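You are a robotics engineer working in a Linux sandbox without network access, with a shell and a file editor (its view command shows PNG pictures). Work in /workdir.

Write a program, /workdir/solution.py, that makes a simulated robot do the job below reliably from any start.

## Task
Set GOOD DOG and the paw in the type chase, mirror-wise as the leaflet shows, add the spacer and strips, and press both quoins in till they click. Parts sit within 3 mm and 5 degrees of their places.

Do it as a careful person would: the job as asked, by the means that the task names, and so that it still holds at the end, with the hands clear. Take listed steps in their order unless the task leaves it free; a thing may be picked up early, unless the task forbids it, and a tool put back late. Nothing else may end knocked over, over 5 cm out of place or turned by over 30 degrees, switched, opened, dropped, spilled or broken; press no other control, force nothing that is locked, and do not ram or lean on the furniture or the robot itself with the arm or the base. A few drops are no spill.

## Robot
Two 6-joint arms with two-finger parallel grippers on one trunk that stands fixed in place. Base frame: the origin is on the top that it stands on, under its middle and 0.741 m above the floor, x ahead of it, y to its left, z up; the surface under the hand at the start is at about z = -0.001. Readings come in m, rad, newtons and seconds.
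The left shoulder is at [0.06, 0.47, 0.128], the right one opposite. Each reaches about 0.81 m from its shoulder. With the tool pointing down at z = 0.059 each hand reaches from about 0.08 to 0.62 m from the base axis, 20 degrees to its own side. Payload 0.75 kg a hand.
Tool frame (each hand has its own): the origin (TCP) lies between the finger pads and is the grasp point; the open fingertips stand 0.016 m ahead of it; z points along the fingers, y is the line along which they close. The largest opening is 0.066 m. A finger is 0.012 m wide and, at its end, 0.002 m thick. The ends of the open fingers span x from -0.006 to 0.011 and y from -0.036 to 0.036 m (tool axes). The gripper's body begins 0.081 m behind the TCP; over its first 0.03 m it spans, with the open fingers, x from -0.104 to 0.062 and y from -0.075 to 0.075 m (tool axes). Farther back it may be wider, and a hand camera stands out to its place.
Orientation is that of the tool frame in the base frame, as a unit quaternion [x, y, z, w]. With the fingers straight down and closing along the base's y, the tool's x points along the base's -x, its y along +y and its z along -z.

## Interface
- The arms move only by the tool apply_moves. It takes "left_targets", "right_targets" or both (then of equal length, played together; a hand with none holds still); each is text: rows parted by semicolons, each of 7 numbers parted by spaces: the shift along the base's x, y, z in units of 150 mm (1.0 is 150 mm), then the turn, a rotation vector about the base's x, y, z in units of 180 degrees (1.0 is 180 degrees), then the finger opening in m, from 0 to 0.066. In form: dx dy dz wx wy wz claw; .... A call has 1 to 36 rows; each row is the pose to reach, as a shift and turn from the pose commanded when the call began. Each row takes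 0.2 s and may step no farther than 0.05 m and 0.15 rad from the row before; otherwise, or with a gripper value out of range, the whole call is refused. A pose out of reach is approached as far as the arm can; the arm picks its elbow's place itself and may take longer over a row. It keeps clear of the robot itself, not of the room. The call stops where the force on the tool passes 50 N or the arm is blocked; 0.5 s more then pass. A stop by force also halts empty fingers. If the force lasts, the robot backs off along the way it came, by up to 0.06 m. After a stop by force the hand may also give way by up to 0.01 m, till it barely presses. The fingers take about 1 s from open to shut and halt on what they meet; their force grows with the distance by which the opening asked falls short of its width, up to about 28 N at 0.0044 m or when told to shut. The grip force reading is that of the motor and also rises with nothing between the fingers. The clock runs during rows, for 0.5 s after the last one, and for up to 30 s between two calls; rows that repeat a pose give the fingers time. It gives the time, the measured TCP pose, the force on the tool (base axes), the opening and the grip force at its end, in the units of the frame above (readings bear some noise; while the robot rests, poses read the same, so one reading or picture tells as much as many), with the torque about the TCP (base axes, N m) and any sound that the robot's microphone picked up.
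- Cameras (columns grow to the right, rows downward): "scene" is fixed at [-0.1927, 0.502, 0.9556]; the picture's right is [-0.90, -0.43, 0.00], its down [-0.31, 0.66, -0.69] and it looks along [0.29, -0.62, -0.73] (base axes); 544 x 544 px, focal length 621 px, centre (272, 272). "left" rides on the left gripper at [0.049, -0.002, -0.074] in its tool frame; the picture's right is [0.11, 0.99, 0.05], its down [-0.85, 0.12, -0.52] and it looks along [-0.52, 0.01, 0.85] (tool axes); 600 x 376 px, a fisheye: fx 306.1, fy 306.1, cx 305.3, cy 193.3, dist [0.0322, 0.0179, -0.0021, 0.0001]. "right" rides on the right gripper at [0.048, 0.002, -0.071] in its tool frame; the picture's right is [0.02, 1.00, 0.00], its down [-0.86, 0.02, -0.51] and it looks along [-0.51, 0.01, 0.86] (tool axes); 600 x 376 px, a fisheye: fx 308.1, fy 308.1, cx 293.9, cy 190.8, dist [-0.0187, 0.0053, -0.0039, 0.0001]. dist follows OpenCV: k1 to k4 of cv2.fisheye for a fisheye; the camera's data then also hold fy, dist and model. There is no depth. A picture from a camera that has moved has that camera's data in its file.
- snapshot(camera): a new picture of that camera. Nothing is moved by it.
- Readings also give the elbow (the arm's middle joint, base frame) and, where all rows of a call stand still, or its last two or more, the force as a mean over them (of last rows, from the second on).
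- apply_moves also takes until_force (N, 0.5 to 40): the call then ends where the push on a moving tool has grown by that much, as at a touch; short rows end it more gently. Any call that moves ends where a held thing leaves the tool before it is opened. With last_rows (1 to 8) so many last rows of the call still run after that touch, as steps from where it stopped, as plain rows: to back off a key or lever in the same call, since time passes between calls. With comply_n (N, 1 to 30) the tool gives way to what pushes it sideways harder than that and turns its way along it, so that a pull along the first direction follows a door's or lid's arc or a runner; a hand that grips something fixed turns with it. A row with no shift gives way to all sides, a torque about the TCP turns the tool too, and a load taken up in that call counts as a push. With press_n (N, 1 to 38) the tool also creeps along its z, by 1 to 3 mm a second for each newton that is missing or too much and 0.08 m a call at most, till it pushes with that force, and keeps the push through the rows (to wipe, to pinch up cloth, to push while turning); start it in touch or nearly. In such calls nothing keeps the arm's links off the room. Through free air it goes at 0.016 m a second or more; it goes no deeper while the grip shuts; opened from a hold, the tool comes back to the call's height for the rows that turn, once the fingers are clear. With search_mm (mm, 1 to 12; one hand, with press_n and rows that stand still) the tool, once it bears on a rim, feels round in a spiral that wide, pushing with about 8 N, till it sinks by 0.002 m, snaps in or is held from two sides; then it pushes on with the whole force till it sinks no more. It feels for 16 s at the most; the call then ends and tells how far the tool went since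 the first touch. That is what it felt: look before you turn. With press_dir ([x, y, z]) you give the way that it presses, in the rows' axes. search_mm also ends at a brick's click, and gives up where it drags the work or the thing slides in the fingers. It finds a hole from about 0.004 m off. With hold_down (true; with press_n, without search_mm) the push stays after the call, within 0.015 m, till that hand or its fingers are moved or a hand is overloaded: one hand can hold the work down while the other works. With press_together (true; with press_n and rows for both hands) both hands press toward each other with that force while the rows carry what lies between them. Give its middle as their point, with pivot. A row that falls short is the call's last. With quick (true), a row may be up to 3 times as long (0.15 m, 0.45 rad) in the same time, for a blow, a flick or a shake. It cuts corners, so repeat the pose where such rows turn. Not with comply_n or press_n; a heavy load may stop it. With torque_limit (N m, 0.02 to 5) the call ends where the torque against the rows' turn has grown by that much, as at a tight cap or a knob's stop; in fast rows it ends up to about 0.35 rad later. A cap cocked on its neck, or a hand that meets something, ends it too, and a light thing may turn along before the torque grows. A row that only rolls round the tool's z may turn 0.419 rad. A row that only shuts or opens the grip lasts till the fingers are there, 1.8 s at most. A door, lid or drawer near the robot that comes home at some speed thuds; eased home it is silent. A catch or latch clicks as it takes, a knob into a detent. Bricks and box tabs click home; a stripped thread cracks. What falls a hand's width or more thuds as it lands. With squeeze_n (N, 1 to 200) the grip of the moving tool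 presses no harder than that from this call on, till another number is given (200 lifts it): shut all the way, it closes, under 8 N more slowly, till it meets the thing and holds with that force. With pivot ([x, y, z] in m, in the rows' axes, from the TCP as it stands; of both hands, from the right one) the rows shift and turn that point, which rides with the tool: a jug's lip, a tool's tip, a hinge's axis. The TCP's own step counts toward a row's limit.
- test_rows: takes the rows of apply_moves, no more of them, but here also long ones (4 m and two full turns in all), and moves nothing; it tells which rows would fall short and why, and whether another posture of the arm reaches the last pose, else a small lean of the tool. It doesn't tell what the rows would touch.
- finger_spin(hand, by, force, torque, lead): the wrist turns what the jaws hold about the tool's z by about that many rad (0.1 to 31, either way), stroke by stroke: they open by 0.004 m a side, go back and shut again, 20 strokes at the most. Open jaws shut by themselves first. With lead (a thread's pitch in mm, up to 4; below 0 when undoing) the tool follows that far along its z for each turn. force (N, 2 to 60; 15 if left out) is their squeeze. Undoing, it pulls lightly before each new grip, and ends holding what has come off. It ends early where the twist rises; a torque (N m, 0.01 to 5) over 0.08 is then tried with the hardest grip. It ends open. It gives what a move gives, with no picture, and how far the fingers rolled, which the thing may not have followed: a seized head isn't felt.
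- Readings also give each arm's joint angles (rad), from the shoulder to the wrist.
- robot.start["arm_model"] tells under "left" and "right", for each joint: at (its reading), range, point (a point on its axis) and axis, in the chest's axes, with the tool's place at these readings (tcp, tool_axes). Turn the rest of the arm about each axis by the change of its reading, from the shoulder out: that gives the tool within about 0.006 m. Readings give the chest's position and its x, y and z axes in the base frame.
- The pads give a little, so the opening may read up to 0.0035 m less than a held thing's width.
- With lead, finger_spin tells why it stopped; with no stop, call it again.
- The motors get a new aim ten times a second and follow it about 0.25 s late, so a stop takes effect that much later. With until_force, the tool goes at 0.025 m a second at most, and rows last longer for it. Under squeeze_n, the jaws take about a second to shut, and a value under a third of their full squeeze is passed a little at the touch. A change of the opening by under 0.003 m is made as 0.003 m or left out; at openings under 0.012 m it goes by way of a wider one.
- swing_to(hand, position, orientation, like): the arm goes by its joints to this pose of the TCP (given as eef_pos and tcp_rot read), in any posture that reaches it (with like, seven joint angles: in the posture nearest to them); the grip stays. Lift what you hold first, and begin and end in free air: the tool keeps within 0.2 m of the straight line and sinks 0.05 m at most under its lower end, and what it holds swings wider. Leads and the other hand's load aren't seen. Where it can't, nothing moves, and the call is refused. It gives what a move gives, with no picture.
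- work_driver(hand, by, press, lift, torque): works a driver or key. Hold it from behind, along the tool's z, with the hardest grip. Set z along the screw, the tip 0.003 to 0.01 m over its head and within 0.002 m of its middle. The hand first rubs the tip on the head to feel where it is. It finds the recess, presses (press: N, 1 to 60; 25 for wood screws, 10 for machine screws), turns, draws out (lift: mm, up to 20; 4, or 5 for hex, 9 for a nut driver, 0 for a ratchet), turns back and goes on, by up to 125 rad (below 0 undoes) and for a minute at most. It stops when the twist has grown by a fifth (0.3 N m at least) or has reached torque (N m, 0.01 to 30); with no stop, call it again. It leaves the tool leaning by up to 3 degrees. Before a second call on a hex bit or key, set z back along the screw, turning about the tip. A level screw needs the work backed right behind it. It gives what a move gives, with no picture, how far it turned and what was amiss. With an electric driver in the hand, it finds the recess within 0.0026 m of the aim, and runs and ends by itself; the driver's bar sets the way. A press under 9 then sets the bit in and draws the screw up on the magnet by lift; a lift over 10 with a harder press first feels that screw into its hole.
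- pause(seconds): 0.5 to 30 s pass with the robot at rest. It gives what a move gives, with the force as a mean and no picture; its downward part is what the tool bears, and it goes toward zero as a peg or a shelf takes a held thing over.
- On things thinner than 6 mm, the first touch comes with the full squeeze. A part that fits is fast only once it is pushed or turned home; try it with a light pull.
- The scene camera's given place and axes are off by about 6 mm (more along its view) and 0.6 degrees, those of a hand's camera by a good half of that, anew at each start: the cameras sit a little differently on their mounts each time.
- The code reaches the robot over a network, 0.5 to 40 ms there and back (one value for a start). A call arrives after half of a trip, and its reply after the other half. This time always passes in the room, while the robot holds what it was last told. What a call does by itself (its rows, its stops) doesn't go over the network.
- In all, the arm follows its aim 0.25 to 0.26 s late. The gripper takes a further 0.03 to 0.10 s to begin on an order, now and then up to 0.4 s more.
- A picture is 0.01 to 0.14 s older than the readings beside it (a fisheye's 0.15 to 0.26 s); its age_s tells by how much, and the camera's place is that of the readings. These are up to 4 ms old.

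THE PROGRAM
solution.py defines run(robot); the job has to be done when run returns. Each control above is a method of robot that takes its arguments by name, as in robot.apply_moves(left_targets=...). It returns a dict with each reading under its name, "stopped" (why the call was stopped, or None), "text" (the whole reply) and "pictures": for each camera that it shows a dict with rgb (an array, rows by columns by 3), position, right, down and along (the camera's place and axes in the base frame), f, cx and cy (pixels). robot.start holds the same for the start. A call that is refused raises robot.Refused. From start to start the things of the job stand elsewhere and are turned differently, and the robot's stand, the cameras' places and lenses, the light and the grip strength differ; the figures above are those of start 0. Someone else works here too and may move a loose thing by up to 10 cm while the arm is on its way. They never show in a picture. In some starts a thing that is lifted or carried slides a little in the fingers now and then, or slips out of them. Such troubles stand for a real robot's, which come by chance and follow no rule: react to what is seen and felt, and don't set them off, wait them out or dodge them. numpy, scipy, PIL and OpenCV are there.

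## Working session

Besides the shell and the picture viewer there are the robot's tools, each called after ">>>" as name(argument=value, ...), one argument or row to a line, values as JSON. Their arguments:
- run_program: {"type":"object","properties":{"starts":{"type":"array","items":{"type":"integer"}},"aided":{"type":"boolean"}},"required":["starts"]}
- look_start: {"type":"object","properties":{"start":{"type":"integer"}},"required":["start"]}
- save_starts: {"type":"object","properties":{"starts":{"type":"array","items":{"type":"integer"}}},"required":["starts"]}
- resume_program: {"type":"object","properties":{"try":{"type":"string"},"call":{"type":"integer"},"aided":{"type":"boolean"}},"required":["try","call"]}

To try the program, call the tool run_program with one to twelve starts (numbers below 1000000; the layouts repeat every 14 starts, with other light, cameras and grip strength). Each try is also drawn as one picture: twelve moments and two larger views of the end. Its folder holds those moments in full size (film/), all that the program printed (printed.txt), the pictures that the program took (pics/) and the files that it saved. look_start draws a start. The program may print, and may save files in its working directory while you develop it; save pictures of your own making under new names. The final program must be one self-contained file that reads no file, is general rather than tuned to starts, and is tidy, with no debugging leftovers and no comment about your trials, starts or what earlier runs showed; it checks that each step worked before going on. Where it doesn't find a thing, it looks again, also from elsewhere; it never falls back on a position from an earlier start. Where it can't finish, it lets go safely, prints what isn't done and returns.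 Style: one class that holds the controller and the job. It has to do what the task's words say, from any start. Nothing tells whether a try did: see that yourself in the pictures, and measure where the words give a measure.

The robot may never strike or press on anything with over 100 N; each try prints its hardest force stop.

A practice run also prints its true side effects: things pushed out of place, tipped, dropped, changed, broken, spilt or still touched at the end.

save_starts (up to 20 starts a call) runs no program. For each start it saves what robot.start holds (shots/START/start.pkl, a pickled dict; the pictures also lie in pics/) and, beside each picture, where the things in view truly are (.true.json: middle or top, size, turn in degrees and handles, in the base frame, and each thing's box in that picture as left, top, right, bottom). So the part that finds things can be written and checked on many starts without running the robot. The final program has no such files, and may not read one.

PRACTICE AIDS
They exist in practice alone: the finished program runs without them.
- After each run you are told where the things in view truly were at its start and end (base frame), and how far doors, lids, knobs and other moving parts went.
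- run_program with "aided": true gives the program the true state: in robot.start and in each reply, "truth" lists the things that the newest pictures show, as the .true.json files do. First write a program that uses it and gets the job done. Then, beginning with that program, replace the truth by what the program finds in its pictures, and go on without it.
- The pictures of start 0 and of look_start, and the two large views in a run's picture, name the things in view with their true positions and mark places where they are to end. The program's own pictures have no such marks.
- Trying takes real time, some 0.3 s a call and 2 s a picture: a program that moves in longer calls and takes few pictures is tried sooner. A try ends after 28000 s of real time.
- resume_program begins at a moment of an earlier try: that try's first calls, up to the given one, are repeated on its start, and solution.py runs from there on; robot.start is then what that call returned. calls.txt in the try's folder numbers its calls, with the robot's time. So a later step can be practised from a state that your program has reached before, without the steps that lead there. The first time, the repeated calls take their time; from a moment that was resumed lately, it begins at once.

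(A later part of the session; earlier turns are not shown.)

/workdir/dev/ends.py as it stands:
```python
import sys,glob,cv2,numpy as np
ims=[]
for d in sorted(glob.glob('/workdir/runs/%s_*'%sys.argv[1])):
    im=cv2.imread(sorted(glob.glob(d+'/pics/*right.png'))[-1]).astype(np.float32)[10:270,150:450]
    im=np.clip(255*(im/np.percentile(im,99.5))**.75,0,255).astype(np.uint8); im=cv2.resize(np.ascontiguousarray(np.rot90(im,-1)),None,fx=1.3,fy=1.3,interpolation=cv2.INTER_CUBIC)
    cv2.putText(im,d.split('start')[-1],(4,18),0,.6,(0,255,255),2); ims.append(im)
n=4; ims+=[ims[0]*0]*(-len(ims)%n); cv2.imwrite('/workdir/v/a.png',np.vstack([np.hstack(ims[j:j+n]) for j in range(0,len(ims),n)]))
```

>>> run_program(
  starts=[14000,28001,42002,56003,70004,84005,98006,112007,126008,140009,154010,168011],
)

```text
start 14000: the program ran to its end; ended at 932 s after 478 calls; force stops 0; side effects: none; picture: runs/035_start14000/film.png
truly, at the start (base frame, m): letter d block middle [0.051, -0.312, 0.011], turned -123.0 degrees; letter o block middle [0.186, -0.051, 0.011], turned 4.0 degrees; letter o block middle [0.133, -0.235, 0.011], turned 125.0 degrees; letter g block middle [0.165, 0.053, 0.011], turned -81.0 degrees; paw type block middle [0.085, -0.152, 0.011], turned 91.0 degrees; letter g block middle [0.233, 0.0, 0.011], turned -164.0 degrees; letter o block middle [0.109, -0.053, 0.011], turned -102.0 degrees; letter d block middle [0.232, -0.398, 0.011], turned -2.0 degrees; blue line spacer middle [0.334, 0.039, 0.008], turned -100.0 degrees; short wooden strip middle [0.196, -0.267, 0.008], turned -66.0 degrees; long wooden strip middle [0.39, 0.029, 0.008], turned -82.0 degrees; short quoin middle [0.391, -0.221, 0.011], turned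 -68.0 degrees; long quoin middle [0.31, -0.426, 0.011], turned -102.0 degrees; blue card dog middle [0.284, 0.178, 0.014], turned 84.0 degrees; red card dog middle [0.236, 0.177, 0.014], turned -89.0 degrees; green card dog middle [0.188, 0.18, 0.014], turned -89.0 degrees
truly, at the end (base frame, m): letter d block middle [0.287, -0.165, 0.018], turned -93.0 degrees; letter o block middle [0.329, -0.113, 0.018], turned -93.0 degrees; letter o block middle [0.328, -0.14, 0.018], turned 87.0 degrees; letter g block middle [0.29, -0.114, 0.018], turned -93.0 degrees; paw type block middle [0.291, -0.088, 0.018], turned -93.0 degrees; letter g block middle [0.327, -0.166, 0.018], turned -93.0 degrees; letter o block middle [0.289, -0.14, 0.018], turned -93.0 degrees; letter d block middle [0.331, -0.089, 0.018], turned -93.0 degrees; blue line spacer middle [0.309, -0.127, 0.014], turned -93.0 degrees; short wooden strip middle [0.306, -0.185, 0.014], turned -3.0 degrees; long wooden strip middle [0.268, -0.132, 0.014], turned -93.0 degrees; short quoin middle [0.305, -0.2, 0.017], turned -93.0 degrees; long quoin middle [0.253, -0.127, 0.017], turned -93.0 degrees; carousel deck middle [0.322, 0.398, 0.093], turned -93.0 degrees; carousel flag middle [0.214, 0.479, 0.02], turned -3.0 degrees; yellow card dog middle [0.288, 0.263, 0.014], turned -96.0 degrees
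The forme is set and both quoins have clicked.

start 28001: the program ran to its end; ended at 892 s after 460 calls; force stops 0; side effects: none; picture: runs/035_start28001/film.png
truly, at the start (base frame, m): letter d block middle [0.206, -0.358, 0.008], turned -94.0 degrees; letter o block middle [0.183, -0.137, 0.008], turned -20.0 degrees; letter o block middle [0.197, -0.227, 0.008], turned 80.0 degrees; letter g block middle [0.145, 0.076, 0.008], turned -116.0 degrees; paw type block middle [0.147, -0.252, 0.008], turned 102.0 degrees; letter g block middle [0.261, 0.034, 0.008], turned -145.0 degrees; letter o block middle [0.139, -0.079, 0.008], turned -104.0 degrees; letter d block middle [0.393, -0.335, 0.008], turned -7.0 degrees; blue line spacer middle [0.344, 0.059, 0.005], turned -112.0 degrees; short wooden strip middle [0.331, -0.332, 0.005], turned -68.0 degrees; long wooden strip middle [0.423, 0.024, 0.005], turned -108.0 degrees; short quoin middle [0.407, -0.293, 0.007], turned -101.0 degrees; long quoin middle [0.407, -0.419, 0.007], turned -91.0 degrees; carousel pole middle [0.246, 0.54, 0.059], turned -91.0 degrees; carousel deck middle [0.33, 0.391, 0.091], turned -91.0 degrees; carousel ceiling middle [0.433, 0.574, 0.012], turned -91.0 degrees
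truly, at the end (base frame, m): letter d block middle [0.318, -0.172, 0.014], turned -91.0 degrees; letter o block middle [0.356, -0.121, 0.014], turned -91.0 degrees; letter o block middle [0.356, -0.147, 0.014], turned 89.0 degrees; letter g block middle [0.318, -0.123, 0.014], turned -91.0 degrees; paw type block middle [0.319, -0.098, 0.014], turned -91.0 degrees; letter g block middle [0.356, -0.172, 0.014], turned -91.0 degrees; letter o block middle [0.318, -0.148, 0.014], turned -91.0 degrees; letter d block middle [0.357, -0.097, 0.014], turned -91.0 degrees; blue line spacer middle [0.337, -0.134, 0.011], turned -91.0 degrees; short wooden strip middle [0.336, -0.19, 0.011], turned -1.0 degrees; long wooden strip middle [0.298, -0.141, 0.011], turned -91.0 degrees; short quoin middle [0.336, -0.205, 0.013], turned -91.0 degrees; long quoin middle [0.283, -0.136, 0.013], turned -91.0 degrees; carousel pole middle [0.246, 0.54, 0.059], turned -91.0 degrees; carousel deck middle [0.33, 0.391, 0.091], turned -91.0 degrees; carousel ceiling middle [0.433, 0.574, 0.012], turned -91.0 degrees
The forme is set and both quoins have clicked.

start 42002: the program ran to its end; ended at 807 s after 413 calls; force stops 0; side effects: none; picture: runs/035_start42002/film.png
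truly, at the start (base frame, m): letter d block middle [0.213, -0.42, 0.006], turned -99.0 degrees; letter o block middle [0.416, -0.047, 0.006], turned -9.0 degrees; letter o block middle [0.229, -0.225, 0.006], turned 115.0 degrees; letter g block middle [0.218, 0.044, 0.006], turned -117.0 degrees; paw type block middle [0.14, -0.276, 0.006], turned 110.0 degrees; letter g block middle [0.334, 0.057, 0.006], turned 177.0 degrees; letter o block middle [0.32, -0.035, 0.006], turned -83.0 degrees; letter d block middle [0.347, -0.438, 0.006], turned -27.0 degrees; blue line spacer middle [0.493, -0.124, 0.002], turned -79.0 degrees; short wooden strip middle [0.239, -0.313, 0.002], turned -76.0 degrees; long wooden strip middle [0.495, 0.01, 0.002], turned -112.0 degrees; short quoin middle [0.472, -0.235, 0.005], turned -92.0 degrees; long quoin middle [0.464, -0.29, 0.005], turned -57.0 degrees; carousel pole middle [0.312, 0.505, 0.054], turned -94.0 degrees; carousel pole middle [0.315, 0.541, 0.054], turned -94.0 degrees; carousel pole middle [0.276, 0.507, 0.054], turned -94.0 degrees
truly, at the end (base frame, m): letter d block middle [0.346, -0.213, 0.012], turned -94.0 degrees; letter o block middle [0.388, -0.188, 0.012], turned -94.0 degrees; letter o block middle [0.39, -0.16, 0.012], turned 86.0 degrees; letter g block middle [0.349, -0.16, 0.012], turned -94.0 degrees; paw type block middle [0.351, -0.134, 0.012], turned -94.0 degrees; letter g block middle [0.386, -0.215, 0.012], turned -94.0 degrees; letter o block middle [0.347, -0.187, 0.012], turned -94.0 degrees; letter d block middle [0.392, -0.134, 0.012], turned -94.0 degrees; blue line spacer middle [0.369, -0.174, 0.009], turned -94.0 degrees; short wooden strip middle [0.365, -0.234, 0.009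], turned -4.0 degrees; long wooden strip middle [0.327, -0.178, 0.009], turned -94.0 degrees; short quoin middle [0.363, -0.25, 0.012], turned -94.0 degrees; long quoin middle [0.311, -0.173, 0.012], turned -94.0 degrees; carousel pole middle [0.312, 0.505, 0.054], turned -94.0 degrees; carousel pole middle [0.315, 0.541, 0.054], turned -94.0 degrees; carousel pole middle [0.276, 0.507, 0.054], turned -94.0 degrees
The forme is set and both quoins have clicked.

start 56003: the program ran to its end; ended at 907 s after 463 calls; force stops 0; side effects: none; picture: runs/035_start56003/film.png
truly, at the start (base frame, m): letter d block middle [0.27, -0.43, 0.01], turned -105.0 degrees; letter o block middle [0.327, -0.018, 0.01], turned 9.0 degrees; letter o block middle [0.365, -0.314, 0.01], turned 78.0 degrees; letter g block middle [0.215, -0.018, 0.01], turned -114.0 degrees; paw type block middle [0.179, -0.279, 0.01], turned 105.0 degrees; letter g block middle [0.247, -0.086, 0.01], turned -172.0 degrees; letter o block middle [0.251, -0.162, 0.01], turned -84.0 degrees; letter d block middle [0.313, -0.391, 0.01], turned 3.0 degrees; blue line spacer middle [0.375, 0.034, 0.006], turned -90.0 degrees; short wooden strip middle [0.462, -0.329, 0.006], turned -64.0 degrees; long wooden strip middle [0.446, -0.001, 0.006], turned -100.0 degrees; short quoin middle [0.454, -0.269, 0.009], turned -92.0 degrees; long quoin middle [0.393, -0.418, 0.009], turned -99.0 degrees; red card dog middle [0.284, 0.152, 0.012], turned -83.0 degrees; green card dog middle [0.236, 0.15, 0.012], turned -83.0 degrees; blue card dog middle [0.332, 0.158, 0.012], turned 90.0 degrees
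truly, at the end (base frame, m): letter d block middle [0.369, -0.185, 0.016], turned -87.0 degrees; letter o block middle [0.408, -0.155, 0.016], turned -87.0 degrees; letter o block middle [0.368, -0.159, 0.016], turned 93.0 degrees; letter g block middle [0.366, -0.132, 0.016], turned -87.0 degrees; paw type block middle [0.365, -0.105, 0.016], turned -87.0 degrees; letter g block middle [0.41, -0.182, 0.016], turned -87.0 degrees; letter o block middle [0.407, -0.127, 0.016], turned -87.0 degrees; letter d block middle [0.406, -0.101, 0.016], turned -87.0 degrees; blue line spacer middle [0.387, -0.143, 0.013], turned -87.0 degrees; short wooden strip middle [0.39, -0.203, 0.013], turned 3.0 degrees; long wooden strip middle [0.346, -0.152, 0.013], turned -87.0 degrees; short quoin middle [0.39, -0.22, 0.016], turned -87.0 degrees; long quoin middle [0.329, -0.149, 0.016], turned -87.0 degrees; carousel deck middle [0.347, 0.38, 0.093], turned -87.0 degrees; carousel flag middle [0.232, 0.45, 0.018], turned 3.0 degrees; column foot middle [0.217, 0.379, 0.002], turned -87.0 degrees
The forme is set and both quoins have clicked.

start 70004: the program ran to its end; ended at 998 s after 528 calls; force stops 0; side effects: none; picture: runs/035_start70004/film.png
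truly, at the start (base frame, m): letter d block middle [0.059, -0.306, 0.005], turned -90.0 degrees; letter o block middle [0.154, -0.132, 0.005], turned 26.0 degrees; letter o block middle [0.257, -0.285, 0.005], turned 94.0 degrees; letter g block middle [0.141, -0.057, 0.005], turned -57.0 degrees; paw type block middle [0.18, -0.225, 0.005], turned 58.0 degrees; letter g block middle [0.203, -0.02, 0.005], turned 164.0 degrees; letter o block middle [0.317, -0.033, 0.005], turned -82.0 degrees; letter d block middle [0.192, -0.402, 0.005], turned 19.0 degrees; blue line spacer middle [0.406, 0.056, 0.002], turned -98.0 degrees; short wooden strip middle [0.323, -0.294, 0.002], turned -93.0 degrees; long wooden strip middle [0.419, -0.076, 0.002], turned -83.0 degrees; short quoin middle [0.412, -0.171, 0.004], turned -80.0 degrees; long quoin middle [0.336, -0.407, 0.004], turned -65.0 degrees; blue card dog middle [0.287, 0.164, 0.008], turned 85.0 degrees; red card dog middle [0.239, 0.162, 0.008], turned -88.0 degrees; green card dog middle [0.191, 0.163, 0.008], turned -88.0 degrees
truly, at the end (base frame, m): letter d block middle [0.3, -0.178, 0.011], turned -92.0 degrees; letter o block middle [0.301, -0.155, 0.011], turned 88.0 degrees; letter o block middle [0.338, -0.154, 0.011], turned 88.0 degrees; letter g block middle [0.301, -0.13, 0.011], turned -92.0 degrees; paw type block middle [0.302, -0.105, 0.011], turned -92.0 degrees; letter g block middle [0.337, -0.178, 0.011], turned -92.0 degrees; letter o block middle [0.339, -0.128, 0.011], turned -92.0 degrees; letter d block middle [0.339, -0.105, 0.011], turned -92.0 degrees; blue line spacer middle [0.32, -0.141, 0.008], turned -92.0 degrees; short wooden strip middle [0.318, -0.196, 0.008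], turned -2.0 degrees; long wooden strip middle [0.281, -0.147, 0.008], turned -92.0 degrees; short quoin middle [0.317, -0.211, 0.01], turned -91.0 degrees; long quoin middle [0.266, -0.143, 0.01], turned -91.0 degrees; carousel deck middle [0.319, 0.384, 0.089], turned -92.0 degrees; leaflet middle [0.593, 0.377, 0.121], turned -92.0 degrees; yellow card dog middle [0.29, 0.248, 0.008], turned -95.0 degrees
The forme is set and both quoins have clicked.

start 84005: the program ran to its end; ended at 864 s after 449 calls; force stops 0; side effects: none; picture: runs/035_start84005/film.png
truly, at the start (base frame, m): letter d block middle [0.114, -0.323, 0.003], turned -84.0 degrees; letter o block middle [0.202, -0.149, 0.003], turned 15.0 degrees; letter o block middle [0.155, -0.275, 0.003], turned 111.0 degrees; letter g block middle [0.272, -0.054, 0.003], turned -82.0 degrees; paw type block middle [0.169, -0.203, 0.003], turned 115.0 degrees; letter g block middle [0.321, -0.055, 0.003], turned -150.0 degrees; letter o block middle [0.283, -0.002, 0.003], turned -98.0 degrees; letter d block middle [0.248, -0.438, 0.003], turned -8.0 degrees; blue line spacer middle [0.351, 0.042, 0.001], turned -102.0 degrees; short wooden strip middle [0.234, -0.297, 0.001], turned -131.0 degrees; long wooden strip middle [0.416, 0.042, 0.001], turned -59.0 degrees; short quoin middle [0.408, -0.27, 0.003], turned -118.0 degrees; long quoin middle [0.402, -0.393, 0.003], turned -70.0 degrees; carousel pole middle [0.282, 0.528, 0.054], turned -96.0 degrees; carousel pole middle [0.286, 0.564, 0.054], turned -96.0 degrees; carousel pole middle [0.246, 0.532, 0.054], turned -96.0 degrees
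truly, at the end (base frame, m): letter d block middle [0.333, -0.119, 0.009], turned -96.0 degrees; letter o block middle [0.33, -0.142, 0.009], turned 84.0 degrees; letter o block middle [0.291, -0.165, 0.009], turned 84.0 degrees; letter g block middle [0.325, -0.19, 0.009], turned -96.0 degrees; paw type block middle [0.297, -0.117, 0.009], turned -96.0 degrees; letter g block middle [0.294, -0.141, 0.009], turned -96.0 degrees; letter o block middle [0.328, -0.166, 0.009], turned -96.0 degrees; letter d block middle [0.289, -0.187, 0.009], turned -96.0 degrees; blue line spacer middle [0.311, -0.153, 0.006], turned -96.0 degrees; short wooden strip middle [0.305, -0.206, 0.006], turned -6.0 degrees; long wooden strip middle [0.273, -0.156, 0.006], turned 84.0 degrees; short quoin middle [0.303, -0.22, 0.009], turned -96.0 degrees; long quoin middle [0.259, -0.151, 0.009], turned -96.0 degrees; carousel pole middle [0.282, 0.528, 0.054], turned -96.0 degrees; carousel pole middle [0.286, 0.564, 0.054], turned -96.0 degrees; carousel pole middle [0.246, 0.532, 0.054], turned -96.0 degrees
The forme is set and both quoins have clicked.

start 98006: the program ran to its end; ended at 859 s after 452 calls; force stops 0; side effects: none; picture: runs/035_start98006/film.png
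truly, at the start (base frame, m): letter d block middle [0.16, -0.34, 0.011], turned -63.0 degrees; letter o block middle [0.186, -0.091, 0.011], turned 6.0 degrees; letter o block middle [0.273, -0.26, 0.011], turned 104.0 degrees; letter g block middle [0.074, -0.046, 0.011], turned -102.0 degrees; paw type block middle [0.114, -0.167, 0.011], turned 96.0 degrees; letter g block middle [0.164, 0.018, 0.011], turned -174.0 degrees; letter o block middle [0.232, 0.001, 0.011], turned -63.0 degrees; letter d block middle [0.284, -0.394, 0.011], turned 3.0 degrees; blue line spacer middle [0.338, 0.021, 0.008], turned -98.0 degrees; short wooden strip middle [0.224, -0.271, 0.008], turned -86.0 degrees; long wooden strip middle [0.427, 0.018, 0.008], turned -93.0 degrees; short quoin middle [0.387, -0.247, 0.01], turned -80.0 degrees; long quoin middle [0.378, -0.421, 0.01], turned -78.0 degrees; blue card dog middle [0.28, 0.172, 0.013], turned 88.0 degrees; red card dog middle [0.232, 0.168, 0.013], turned -85.0 degrees; green card dog middle [0.184, 0.168, 0.013], turned -85.0 degrees
truly, at the end (base frame, m): letter d block middle [0.344, -0.09, 0.017], turned -89.0 degrees; letter o block middle [0.345, -0.143, 0.017], turned -89.0 degrees; letter o block middle [0.345, -0.115, 0.017], turned 91.0 degrees; letter g block middle [0.305, -0.119, 0.017], turned -89.0 degrees; paw type block middle [0.304, -0.093, 0.017], turned -89.0 degrees; letter g block middle [0.345, -0.169, 0.017], turned -89.0 degrees; letter o block middle [0.305, -0.145, 0.017], turned -89.0 degrees; letter d block middle [0.305, -0.17, 0.017], turned -89.0 degrees; blue line spacer middle [0.325, -0.13, 0.014], turned -89.0 degrees; short wooden strip middle [0.325, -0.189, 0.014],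 turned 1.0 degrees; long wooden strip middle [0.284, -0.138, 0.014], turned -89.0 degrees; short quoin middle [0.325, -0.205, 0.017], turned -89.0 degrees; long quoin middle [0.268, -0.134, 0.017], turned -90.0 degrees; carousel deck middle [0.304, 0.394, 0.09], turned -89.0 degrees; leaflet middle [0.578, 0.396, 0.123], turned -89.0 degrees; carousel flag middle [0.191, 0.468, 0.019], turned 1.0 degrees
The forme is set and both quoins have clicked.

start 112007: the program ran to its end; ended at 820 s after 423 calls; force stops 0; side effects: none; picture: runs/035_start112007/film.png
truly, at the start (base frame, m): letter d block middle [0.04, -0.311, 0.001], turned -61.0 degrees; letter o block middle [0.19, -0.138, 0.001], turned 10.0 degrees; letter o block middle [0.192, -0.263, 0.001], turned 49.0 degrees; letter g block middle [0.116, -0.061, 0.001], turned -125.0 degrees; paw type block middle [0.166, -0.314, 0.001], turned 127.0 degrees; letter g block middle [0.276, 0.082, 0.001], turned -175.0 degrees; letter o block middle [0.168, -0.055, 0.001], turned -71.0 degrees; letter d block middle [0.356, -0.337, 0.001], turned 34.0 degrees; blue line spacer middle [0.333, -0.006, -0.002], turned -102.0 degrees; short wooden strip middle [0.317, -0.328, -0.002], turned -102.0 degrees; long wooden strip middle [0.396, -0.051, -0.002], turned -124.0 degrees; short quoin middle [0.383, -0.264, 0.001], turned -97.0 degrees; long quoin middle [0.311, -0.429, 0.001], turned -120.0 degrees; blue card dog middle [0.301, 0.142, 0.005], turned 80.0 degrees; red card dog middle [0.253, 0.145, 0.005], turned -93.0 degrees; green card dog middle [0.206, 0.15, 0.005], turned -93.0 degrees
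truly, at the end (base frame, m): letter d block middle [0.282, -0.198, 0.007], turned -97.0 degrees; letter o block middle [0.323, -0.154, 0.007], turned -97.0 degrees; letter o block middle [0.32, -0.178, 0.007], turned 83.0 degrees; letter g block middle [0.317, -0.201, 0.007], turned -97.0 degrees; paw type block middle [0.29, -0.13, 0.007], turned -97.0 degrees; letter g block middle [0.288, -0.153, 0.007], turned -97.0 degrees; letter o block middle [0.285, -0.176, 0.007], turned -97.0 degrees; letter d block middle [0.326, -0.132, 0.007], turned -97.0 degrees; blue line spacer middle [0.304, -0.165, 0.004], turned -97.0 degrees; short wooden strip middle [0.298, -0.217, 0.004], turned -7.0 degrees; long wooden strip middle [0.267, -0.167, 0.004], turned -97.0 degrees; short quoin middle [0.296, -0.231, 0.006], turned -98.0 degrees; long quoin middle [0.254, -0.162, 0.006], turned -97.0 degrees; carousel pole middle [0.286, 0.517, 0.052], turned -97.0 degrees; carousel deck middle [0.354, 0.359, 0.083], turned -97.0 degrees; carousel flag middle [0.252, 0.447, 0.011], turned -7.0 degrees
The forme is set and both quoins have clicked.

start 126008: the program ran to its end; ended at 847 s after 443 calls; force stops 0; side effects: none; picture: runs/035_start126008/film.png
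truly, at the start (base frame, m): letter d block middle [0.204, -0.325, 0.003], turned -114.0 degrees; letter o block middle [0.172, -0.137, 0.003], turned -30.0 degrees; letter o block middle [0.112, -0.241, 0.003], turned 64.0 degrees; letter g block middle [0.237, 0.048, 0.003], turned -75.0 degrees; paw type block middle [0.157, -0.195, 0.003], turned 81.0 degrees; letter g block middle [0.155, 0.009, 0.003], turned 175.0 degrees; letter o block middle [0.187, -0.053, 0.003], turned -79.0 degrees; letter d block middle [0.166, -0.388, 0.003], turned -17.0 degrees; blue line spacer middle [0.382, 0.021, -0.001], turned -68.0 degrees; short wooden strip middle [0.246, -0.336, -0.001], turned -96.0 degrees; long wooden strip middle [0.379, -0.122, -0.001], turned -79.0 degrees; short quoin middle [0.375, -0.305, 0.002], turned -88.0 degrees; long quoin middle [0.335, -0.452, 0.002], turned -74.0 degrees; carousel pole middle [0.325, 0.51, 0.053], turned -101.0 degrees; carousel pole middle [0.331, 0.547, 0.053], turned -101.0 degrees; carousel pole middle [0.288, 0.517, 0.053], turned -101.0 degrees
truly, at the end (base frame, m): letter d block middle [0.327, -0.136, 0.009], turned -101.0 degrees; letter o block middle [0.323, -0.16, 0.009], turned -101.0 degrees; letter o block middle [0.281, -0.18, 0.009], turned 79.0 degrees; letter g block middle [0.285, -0.156, 0.009], turned -101.0 degrees; paw type block middle [0.29, -0.131, 0.009], turned -101.0 degrees; letter g block middle [0.314, -0.21, 0.009], turned -101.0 degrees; letter o block middle [0.318, -0.185, 0.009], turned -101.0 degrees; letter d block middle [0.276, -0.204, 0.009], turned -101.0 degrees; blue line spacer middle [0.302, -0.17, 0.005], turned -101.0 degrees; short wooden strip middle [0.291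, -0.226, 0.005], turned -10.0 degrees; long wooden strip middle [0.262, -0.17, 0.005], turned -101.0 degrees; short quoin middle [0.288, -0.24, 0.008], turned -100.0 degrees; long quoin middle [0.248, -0.163, 0.008], turned -101.0 degrees; carousel pole middle [0.325, 0.51, 0.053], turned -101.0 degrees; carousel pole middle [0.331, 0.547, 0.053], turned -101.0 degrees; carousel pole middle [0.288, 0.517, 0.053], turned -101.0 degrees
The forme is set and both quoins have clicked.

start 140009: the program ran to its end; ended at 911 s after 468 calls; force stops 0; side effects: none; picture: runs/035_start140009/film.png
truly, at the start (base frame, m): letter d block middle [0.211, -0.271, 0.012], turned -97.0 degrees; letter o block middle [0.272, 0.005, 0.012], turned 37.0 degrees; letter o block middle [0.2, -0.186, 0.012], turned 60.0 degrees; letter g block middle [0.147, 0.019, 0.012], turned -87.0 degrees; paw type block middle [0.136, -0.21, 0.012], turned 124.0 degrees; letter g block middle [0.267, 0.077, 0.012], turned -169.0 degrees; letter o block middle [0.212, 0.013, 0.012], turned -62.0 degrees; letter d block middle [0.277, -0.283, 0.012], turned 28.0 degrees; blue line spacer middle [0.341, 0.062, 0.009], turned -74.0 degrees; short wooden strip middle [0.352, -0.282, 0.009], turned -117.0 degrees; long wooden strip middle [0.406, 0.084, 0.009], turned -85.0 degrees; short quoin middle [0.414, -0.281, 0.012], turned -119.0 degrees; long quoin middle [0.427, -0.349, 0.012], turned -49.0 degrees; carousel deck middle [0.317, 0.414, 0.091], turned -88.0 degrees; leaflet middle [0.59, 0.422, 0.131], turned -88.0 degrees; carousel ceiling middle [0.411, 0.602, 0.015], turned -88.0 degrees
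truly, at the end (base frame, m): letter d block middle [0.329, -0.15, 0.019], turned -88.0 degrees; letter o block middle [0.367, -0.093, 0.019], turned 92.0 degrees; letter o block middle [0.368, -0.121, 0.019], turned 92.0 degrees; letter g block middle [0.327, -0.098, 0.019], turned -88.0 degrees; paw type block middle [0.326, -0.071, 0.019], turned -88.0 degrees; letter g block middle [0.369, -0.148, 0.019], turned -88.0 degrees; letter o block middle [0.328, -0.125, 0.019], turned -88.0 degrees; letter d block middle [0.367, -0.068, 0.019], turned -88.0 degrees; blue line spacer middle [0.348, -0.109, 0.015], turned -88.0 degrees; short wooden strip middle [0.349, -0.169, 0.015], turned -178.0 degrees; long wooden strip middle [0.306, -0.118, 0.015], turned -88.0 degrees; short quoin middle [0.349, -0.185, 0.018], turned -88.0 degrees; long quoin middle [0.29, -0.114, 0.018], turned -88.0 degrees; carousel deck middle [0.317, 0.414, 0.091], turned -88.0 degrees; leaflet middle [0.59, 0.422, 0.131], turned -88.0 degrees; carousel ceiling middle [0.411, 0.602, 0.015], turned -88.0 degrees
The forme is set and both quoins have clicked.

start 154010: the program ran to its end; ended at 870 s after 445 calls; force stops 0; side effects: none; picture: runs/035_start154010/film.png
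truly, at the start (base frame, m): letter d block middle [0.128, -0.314, 0.001], turned -106.0 degrees; letter o block middle [0.257, -0.117, 0.001], turned -22.0 degrees; letter o block middle [0.197, -0.271, 0.001], turned 89.0 degrees; letter g block middle [0.332, 0.052, 0.001], turned -83.0 degrees; paw type block middle [0.155, -0.247, 0.001], turned 105.0 degrees; letter g block middle [0.226, -0.041, 0.001], turned -166.0 degrees; letter o block middle [0.18, -0.114, 0.001], turned -81.0 degrees; letter d block middle [0.318, -0.421, 0.001], turned 12.0 degrees; blue line spacer middle [0.384, -0.037, -0.002], turned -86.0 degrees; short wooden strip middle [0.384, -0.401, -0.002], turned -114.0 degrees; long wooden strip middle [0.448, -0.042, -0.002], turned -115.0 degrees; short quoin middle [0.368, -0.317, 0.001], turned -122.0 degrees; long quoin middle [0.285, -0.488, 0.001], turned -107.0 degrees; carousel pole middle [0.326, 0.489, 0.053], turned -97.0 degrees; carousel pole middle [0.331, 0.526, 0.053], turned -97.0 degrees; carousel pole middle [0.289, 0.494, 0.053], turned -97.0 degrees
truly, at the end (base frame, m): letter d block middle [0.326, -0.225, 0.007], turned -97.0 degrees; letter o block middle [0.367, -0.18, 0.007], turned -97.0 degrees; letter o block middle [0.364, -0.205, 0.007], turned 83.0 degrees; letter g block middle [0.331, -0.179, 0.007], turned -97.0 degrees; paw type block middle [0.334, -0.156, 0.007], turned -97.0 degrees; letter g block middle [0.362, -0.228, 0.007], turned -97.0 degrees; letter o block middle [0.329, -0.202, 0.007], turned -97.0 degrees; letter d block middle [0.37, -0.158, 0.007], turned -97.0 degrees; blue line spacer middle [0.348, -0.191, 0.004], turned -97.0 degrees; short wooden strip middle [0.342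, -0.243, 0.004], turned -7.0 degrees; long wooden strip middle [0.311, -0.194, 0.004], turned -97.0 degrees; short quoin middle [0.34, -0.258, 0.006], turned -96.0 degrees; long quoin middle [0.297, -0.188, 0.006], turned 84.0 degrees; carousel pole middle [0.326, 0.489, 0.053], turned -97.0 degrees; carousel pole middle [0.331, 0.526, 0.053], turned -97.0 degrees; carousel pole middle [0.289, 0.494, 0.053], turned -97.0 degrees
The forme is set and both quoins have clicked.

start 168011: the program ran to its end; ended at 916 s after 477 calls; force stops 0; side effects: none; picture: runs/035_start168011/film.png
truly, at the start (base frame, m): letter d block middle [0.068, -0.242, 0.005], turned -66.0 degrees; letter o block middle [0.405, -0.112, 0.005], turned -27.0 degrees; letter o block middle [0.216, -0.299, 0.005], turned 61.0 degrees; letter g block middle [0.185, 0.055, 0.005], turned -89.0 degrees; paw type block middle [0.128, -0.268, 0.005], turned 93.0 degrees; letter g block middle [0.283, 0.083, 0.005], turned 177.0 degrees; letter o block middle [0.146, -0.124, 0.005], turned -116.0 degrees; letter d block middle [0.182, -0.361, 0.005], turned 1.0 degrees; blue line spacer middle [0.356, 0.07, 0.002], turned -97.0 degrees; short wooden strip middle [0.356, -0.272, 0.002], turned -112.0 degrees; long wooden strip middle [0.467, 0.049, 0.002], turned -115.0 degrees; short quoin middle [0.413, -0.26, 0.004], turned -90.0 degrees; long quoin middle [0.381, -0.37, 0.004], turned -69.0 degrees; red card dog middle [0.262, 0.178, 0.007], turned -89.0 degrees; blue card dog middle [0.31, 0.179, 0.007], turned 84.0 degrees; green card dog middle [0.214, 0.18, 0.007], turned -89.0 degrees
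truly, at the end (base frame, m): letter d block middle [0.314, -0.164, 0.011], turned -93.0 degrees; letter o block middle [0.356, -0.113, 0.011], turned -93.0 degrees; letter o block middle [0.315, -0.139, 0.011], turned 87.0 degrees; letter g block middle [0.317, -0.114, 0.011], turned -93.0 degrees; paw type block middle [0.318, -0.088, 0.011], turned -93.0 degrees; letter g block middle [0.353, -0.165, 0.011], turned -93.0 degrees; letter o block middle [0.354, -0.139, 0.011], turned -93.0 degrees; letter d block middle [0.357, -0.088, 0.011], turned -93.0 degrees; blue line spacer middle [0.335, -0.126, 0.008], turned -93.0 degrees; short wooden strip middle [0.332, -0.184, 0.008], turned 177.0 degrees; long wooden strip middle [0.295, -0.131, 0.008], turned -93.0 degrees; short quoin middle [0.331, -0.199, 0.011], turned -94.0 degrees; long quoin middle [0.28, -0.126, 0.011], turned -93.0 degrees; leaflet middle [0.558, -0.276, 0.12], turned -98.0 degrees; carousel pole middle [0.268, 0.552, 0.053], turned -93.0 degrees; carousel deck middle [0.347, 0.399, 0.084], turned -93.0 degrees
The forme is set and both quoins have clicked.
```

```bash
cd /workdir/dev; cmp solution_035.py ../solution.py && echo same; python3 ends.py 035; ls ../runs/035_start70004; head -3 ../runs/035_start70004/calls.txt | cut -c1-200; grep -h -i -o -E "thud|snap|click|crack" ../runs/035_*/calls.txt | sort | uniq -c; for d in ../runs/035_*; do echo -n "$(basename $d):$(ls $d/pics/*right.png | wc -l) "; done
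```

```text
same
calls.txt
film
film.png
pics
printed.txt
solution.py
1 4.6 s apply_moves
2 8.7 s apply_moves
3 8.7 s snapshot
   1137 snap
035_start112007:84 035_start126008:89 035_start14000:100 035_start140009:104 035_start154010:89 035_start168011:97 035_start28001:98 035_start42002:83 035_start56003:98 035_start70004:112 035_start84005:100 035_start98006:95 
```

View /workdir/v/a.png

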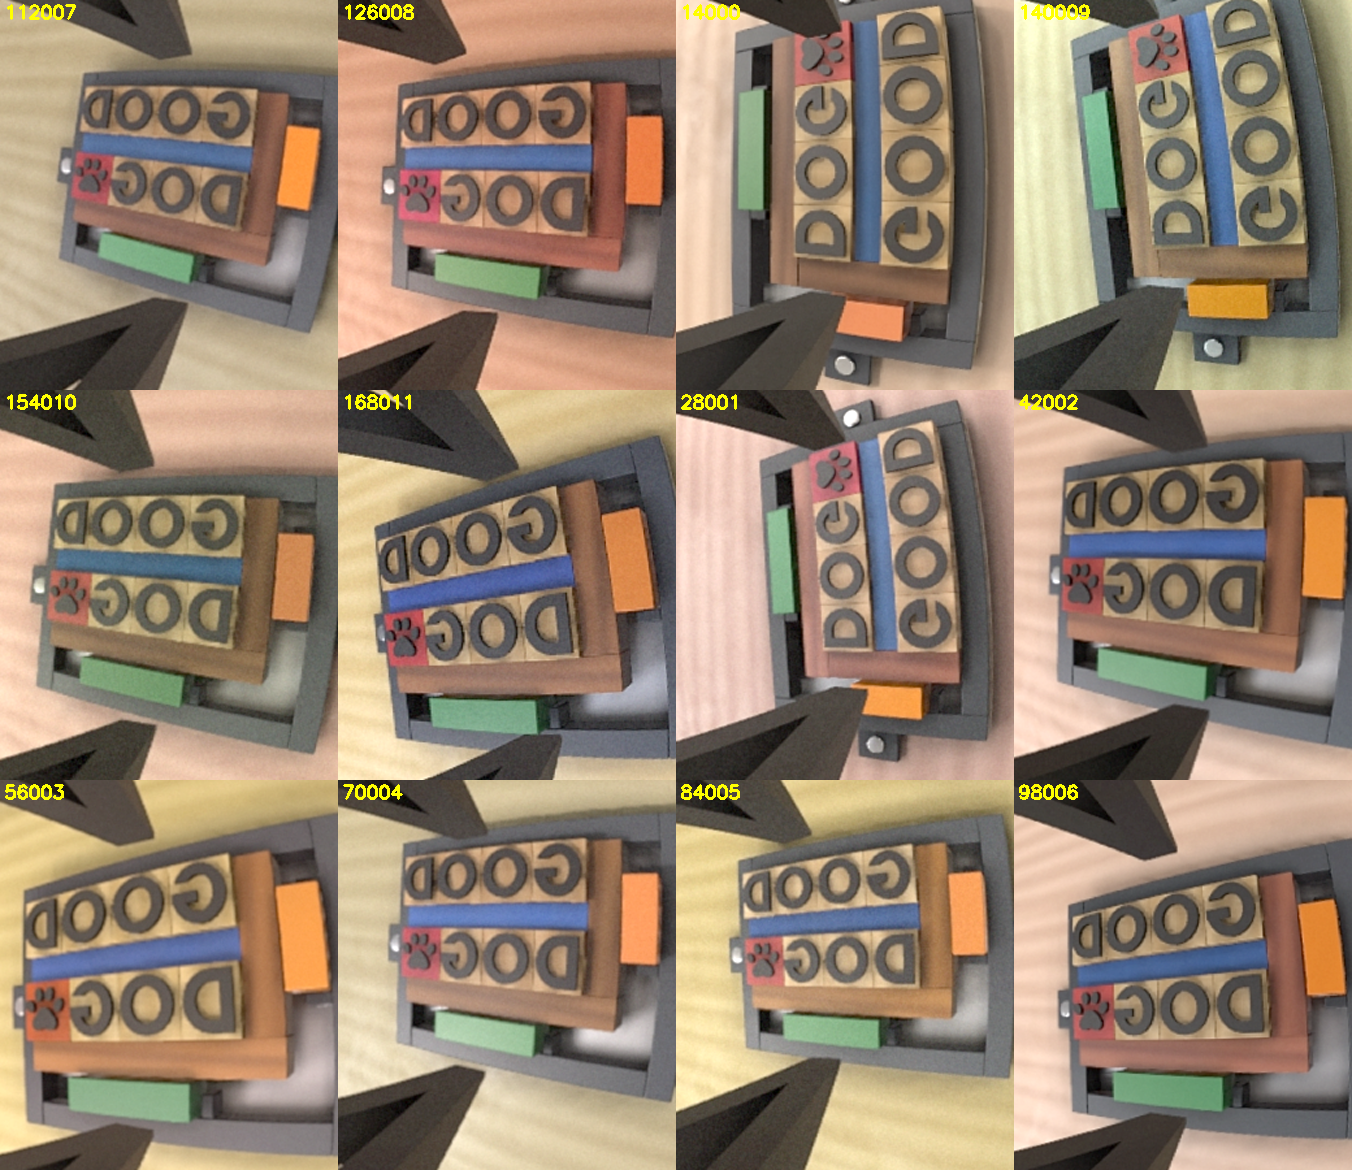

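>>> run_program(
  starts=[182012,196013],
)

```text
start 182012: the program ran to its end; ended at 1158 s after 592 calls; force stops 0; side effects: none; picture: runs/036_start182012/film.png
truly, at the start (base frame, m): letter d block middle [0.083, -0.274, 0.01], turned -104.0 degrees; letter o block middle [0.27, -0.026, 0.01], turned -34.0 degrees; letter o block middle [0.148, -0.174, 0.01], turned 78.0 degrees; letter g block middle [0.079, -0.064, 0.01], turned -116.0 degrees; paw type block middle [0.28, -0.341, 0.01], turned 86.0 degrees; letter g block middle [0.239, 0.077, 0.01], turned 166.0 degrees; letter o block middle [0.172, -0.021, 0.01], turned -73.0 degrees; letter d block middle [0.236, -0.268, 0.01], turned -8.0 degrees; blue line spacer middle [0.357, 0.003, 0.007], turned -108.0 degrees; short wooden strip middle [0.338, -0.315, 0.007], turned -112.0 degrees; long wooden strip middle [0.416, 0.034, 0.007], turned -89.0 degrees; short quoin middle [0.388, -0.345, 0.01], turned -70.0 degrees; long quoin middle [0.361, -0.452, 0.01], turned -123.0 degrees; red card dog middle [0.265, 0.154, 0.012], turned -91.0 degrees; blue card dog middle [0.313, 0.153, 0.012], turned 82.0 degrees; green card dog middle [0.217, 0.158, 0.012], turned -91.0 degrees
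truly, at the end (base frame, m): letter d block middle [0.306, -0.19, 0.017], turned -95.0 degrees; letter o block middle [0.35, -0.139, 0.017], turned -95.0 degrees; letter o block middle [0.348, -0.166, 0.017], turned 85.0 degrees; letter g block middle [0.31, -0.139, 0.017], turned -95.0 degrees; paw type block middle [0.313, -0.113, 0.017], turned -95.0 degrees; letter g block middle [0.346, -0.192, 0.017], turned -95.0 degrees; letter o block middle [0.308, -0.165, 0.017], turned -95.0 degrees; letter d block middle [0.353, -0.114, 0.017], turned -95.0 degrees; blue line spacer middle [0.329, -0.152, 0.013], turned -95.0 degrees; short wooden strip middle [0.325, -0.211, 0.013], turned -5.0 degrees; long wooden strip middle [0.288, -0.156, 0.013], turned -95.0 degrees; short quoin middle [0.323, -0.227, 0.016], turned -95.0 degrees; long quoin middle [0.273, -0.151, 0.016], turned -95.0 degrees; carousel pole middle [0.282, 0.528, 0.058], turned -95.0 degrees; carousel pole middle [0.247, 0.531, 0.058], turned -95.0 degrees; carousel pole middle [0.285, 0.563, 0.058], turned -95.0 degrees
The forme is set and both quoins have clicked.

start 196013: the program ran to its end; ended at 841 s after 433 calls; force stops 0; side effects: none; picture: runs/036_start196013/film.png
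truly, at the start (base frame, m): letter d block middle [0.195, -0.327, 0.005], turned -92.0 degrees; letter o block middle [0.164, -0.089, 0.005], turned 13.0 degrees; letter o block middle [0.162, -0.239, 0.005], turned 123.0 degrees; letter g block middle [0.216, 0.077, 0.005], turned -84.0 degrees; paw type block middle [0.227, -0.245, 0.005], turned 64.0 degrees; letter g block middle [0.198, 0.03, 0.005], turned 170.0 degrees; letter o block middle [0.188, -0.037, 0.005], turned -100.0 degrees; letter d block middle [0.276, -0.389, 0.005], turned 23.0 degrees; blue line spacer middle [0.359, 0.041, 0.002], turned -75.0 degrees; short wooden strip middle [0.424, -0.336, 0.002], turned -72.0 degrees; long wooden strip middle [0.414, -0.074, 0.002], turned -103.0 degrees; short quoin middle [0.395, -0.241, 0.004], turned -81.0 degrees; long quoin middle [0.379, -0.414, 0.004], turned -60.0 degrees; carousel pole middle [0.242, 0.54, 0.055], turned -90.0 degrees; carousel deck middle [0.328, 0.391, 0.087], turned -90.0 degrees; carousel ceiling middle [0.429, 0.576, 0.008], turned -90.0 degrees
truly, at the end (base frame, m): letter d block middle [0.36, -0.093, 0.011], turned -90.0 degrees; letter o block middle [0.36, -0.118, 0.011], turned -90.0 degrees; letter o block middle [0.32, -0.147, 0.011], turned 90.0 degrees; letter g block middle [0.32, -0.121, 0.011], turned -90.0 degrees; paw type block middle [0.32, -0.095, 0.011], turned -90.0 degrees; letter g block middle [0.36, -0.172, 0.011], turned -90.0 degrees; letter o block middle [0.36, -0.146, 0.011], turned -90.0 degrees; letter d block middle [0.32, -0.173, 0.011], turned -90.0 degrees; blue line spacer middle [0.34, -0.133, 0.008], turned -90.0 degrees; short wooden strip middle [0.34, -0.192, 0.008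], turned 0.0 degrees; long wooden strip middle [0.299, -0.14, 0.008], turned 90.0 degrees; short quoin middle [0.339, -0.208, 0.011], turned -90.0 degrees; long quoin middle [0.283, -0.136, 0.011], turned -90.0 degrees; carousel pole middle [0.242, 0.54, 0.055], turned -90.0 degrees; carousel deck middle [0.328, 0.391, 0.087], turned -90.0 degrees; carousel ceiling middle [0.429, 0.576, 0.008], turned -90.0 degrees
The forme is set and both quoins have clicked.
```

```bash
cd /workdir/dev; cat > t.py <<'E'
import glob,cv2,numpy as np,sys
F=sorted(glob.glob('/workdir/runs/035_start70004/pics/*right.png'))[12:]
ims=[]
for f in F:
    im=cv2.imread(f).astype(np.float32)[0:250,130:470]
    im=cv2.resize(np.clip(255*(im/np.percentile(im,99.5))**.75,0,255).astype(np.uint8),(150,110),interpolation=cv2.INTER_AREA)
    cv2.putText(im,f.split('/')[-1][:3],(2,12),0,.4,(255,0,0),1); ims.append(im)
n=10; ims+=[ims[0]*0]*(-len(ims)%n); cv2.imwrite('/workdir/v/a.png',np.vstack([np.hstack(ims[j:j+n]) for j in range(0,len(ims),n)]))
E
python3 t.py
```

```text
(no output)
```

View /workdir/v/a.png

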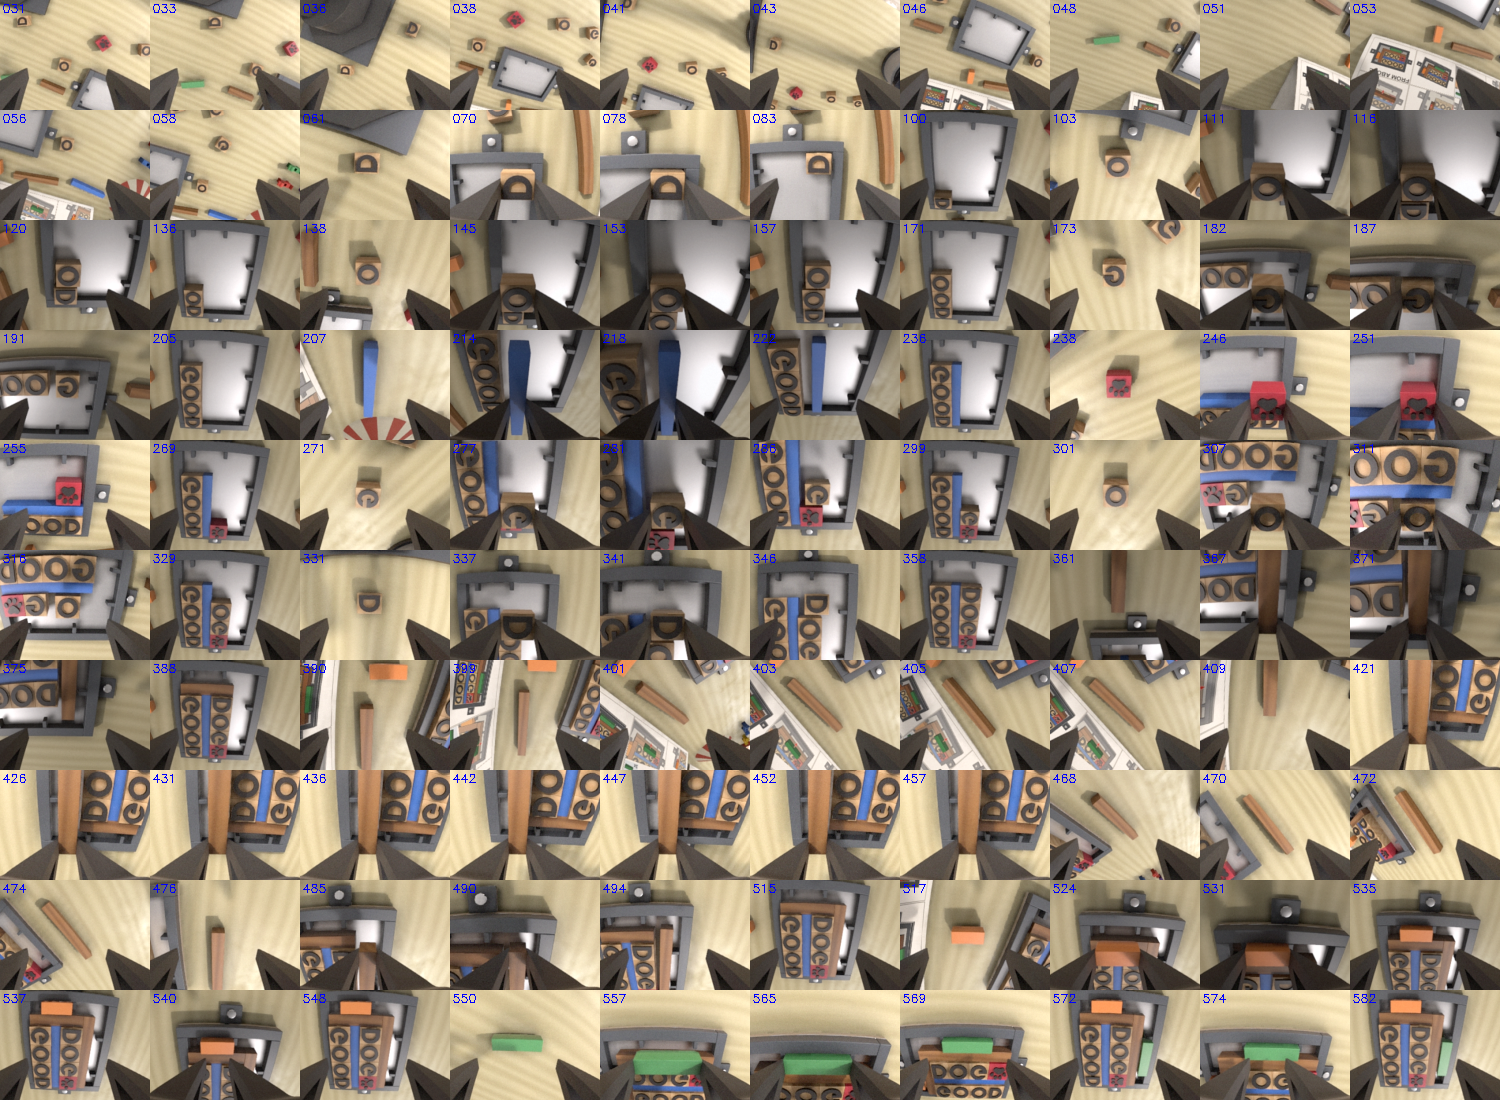

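```bash
cd /workdir/dev; sed "s#'/workdir/runs/035_start70004/pics/\*right.png'#'/workdir/runs/%s/pics/*right.png'%sys.argv[1]#; s#v/a.png#v/b.png#" t.py > sheet.py; python3 sheet.py 036_start182012; cat > t.py <<'E'
import glob,cv2,numpy as np
ims=[]
for n in (390,399,409,421,426,457):
    im=cv2.imread(glob.glob('/workdir/runs/035_start70004/pics/%d*right.png'%n)[0]).astype(np.float32)[:,75:525]
    im=np.ascontiguousarray(np.clip(255*(im/np.percentile(im,99.5))**.75,0,255).astype(np.uint8)); cv2.putText(im,str(n),(2,16),0,.6,(255,0,0),2); ims.append(im)
cv2.imwrite('/workdir/v/a.png',np.vstack([np.hstack(ims[:3]),np.hstack(ims[3:])]))
E
python3 t.py; sed -n 345,400p ../runs/035_start70004/calls.txt | tr '\n' ';' | sed 's/apply_moves/m/g; s/snapshot/S/g'
```

```text
345 666.9 s m;346 668.4 s m;347 670.7 s m;348 672.0 s m;349 674.1 s m;350 676.1 s m;351 676.1 s S;352 679.0 s m;353 679.0 s S;354 681.2 s m;355 681.2 s S;356 683.3 s m;357 683.3 s S;358 685.5 s m;359 685.5 s S;360 696.8 s m;361 696.8 s S;362 699.6 s m;363 701.7 s m;364 703.2 s m;365 704.7 s m;366 706.5 s m;367 708.0 s m;368 709.3 s m;369 711.4 s m;370 716.7 s m;371 719.8 s m;372 719.8 s S;373 722.2 s m;374 724.7 s m;375 726.8 s m;376 728.7 s m;377 728.7 s S;378 730.5 s m;379 732.4 s m;380 734.5 s m;381 736.8 s m;382 736.8 s S;383 738.8 s m;384 740.9 s m;385 742.8 s m;386 744.7 s m;387 744.7 s S;388 746.7 s m;389 749.0 s m;390 751.1 s m;391 753.2 s m;392 753.2 s S;393 755.2 s m;394 757.3 s m;395 759.2 s m;396 761.5 s m;397 761.5 s S;398 763.5 s m;399 765.8 s m;400 767.9 s m;
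```

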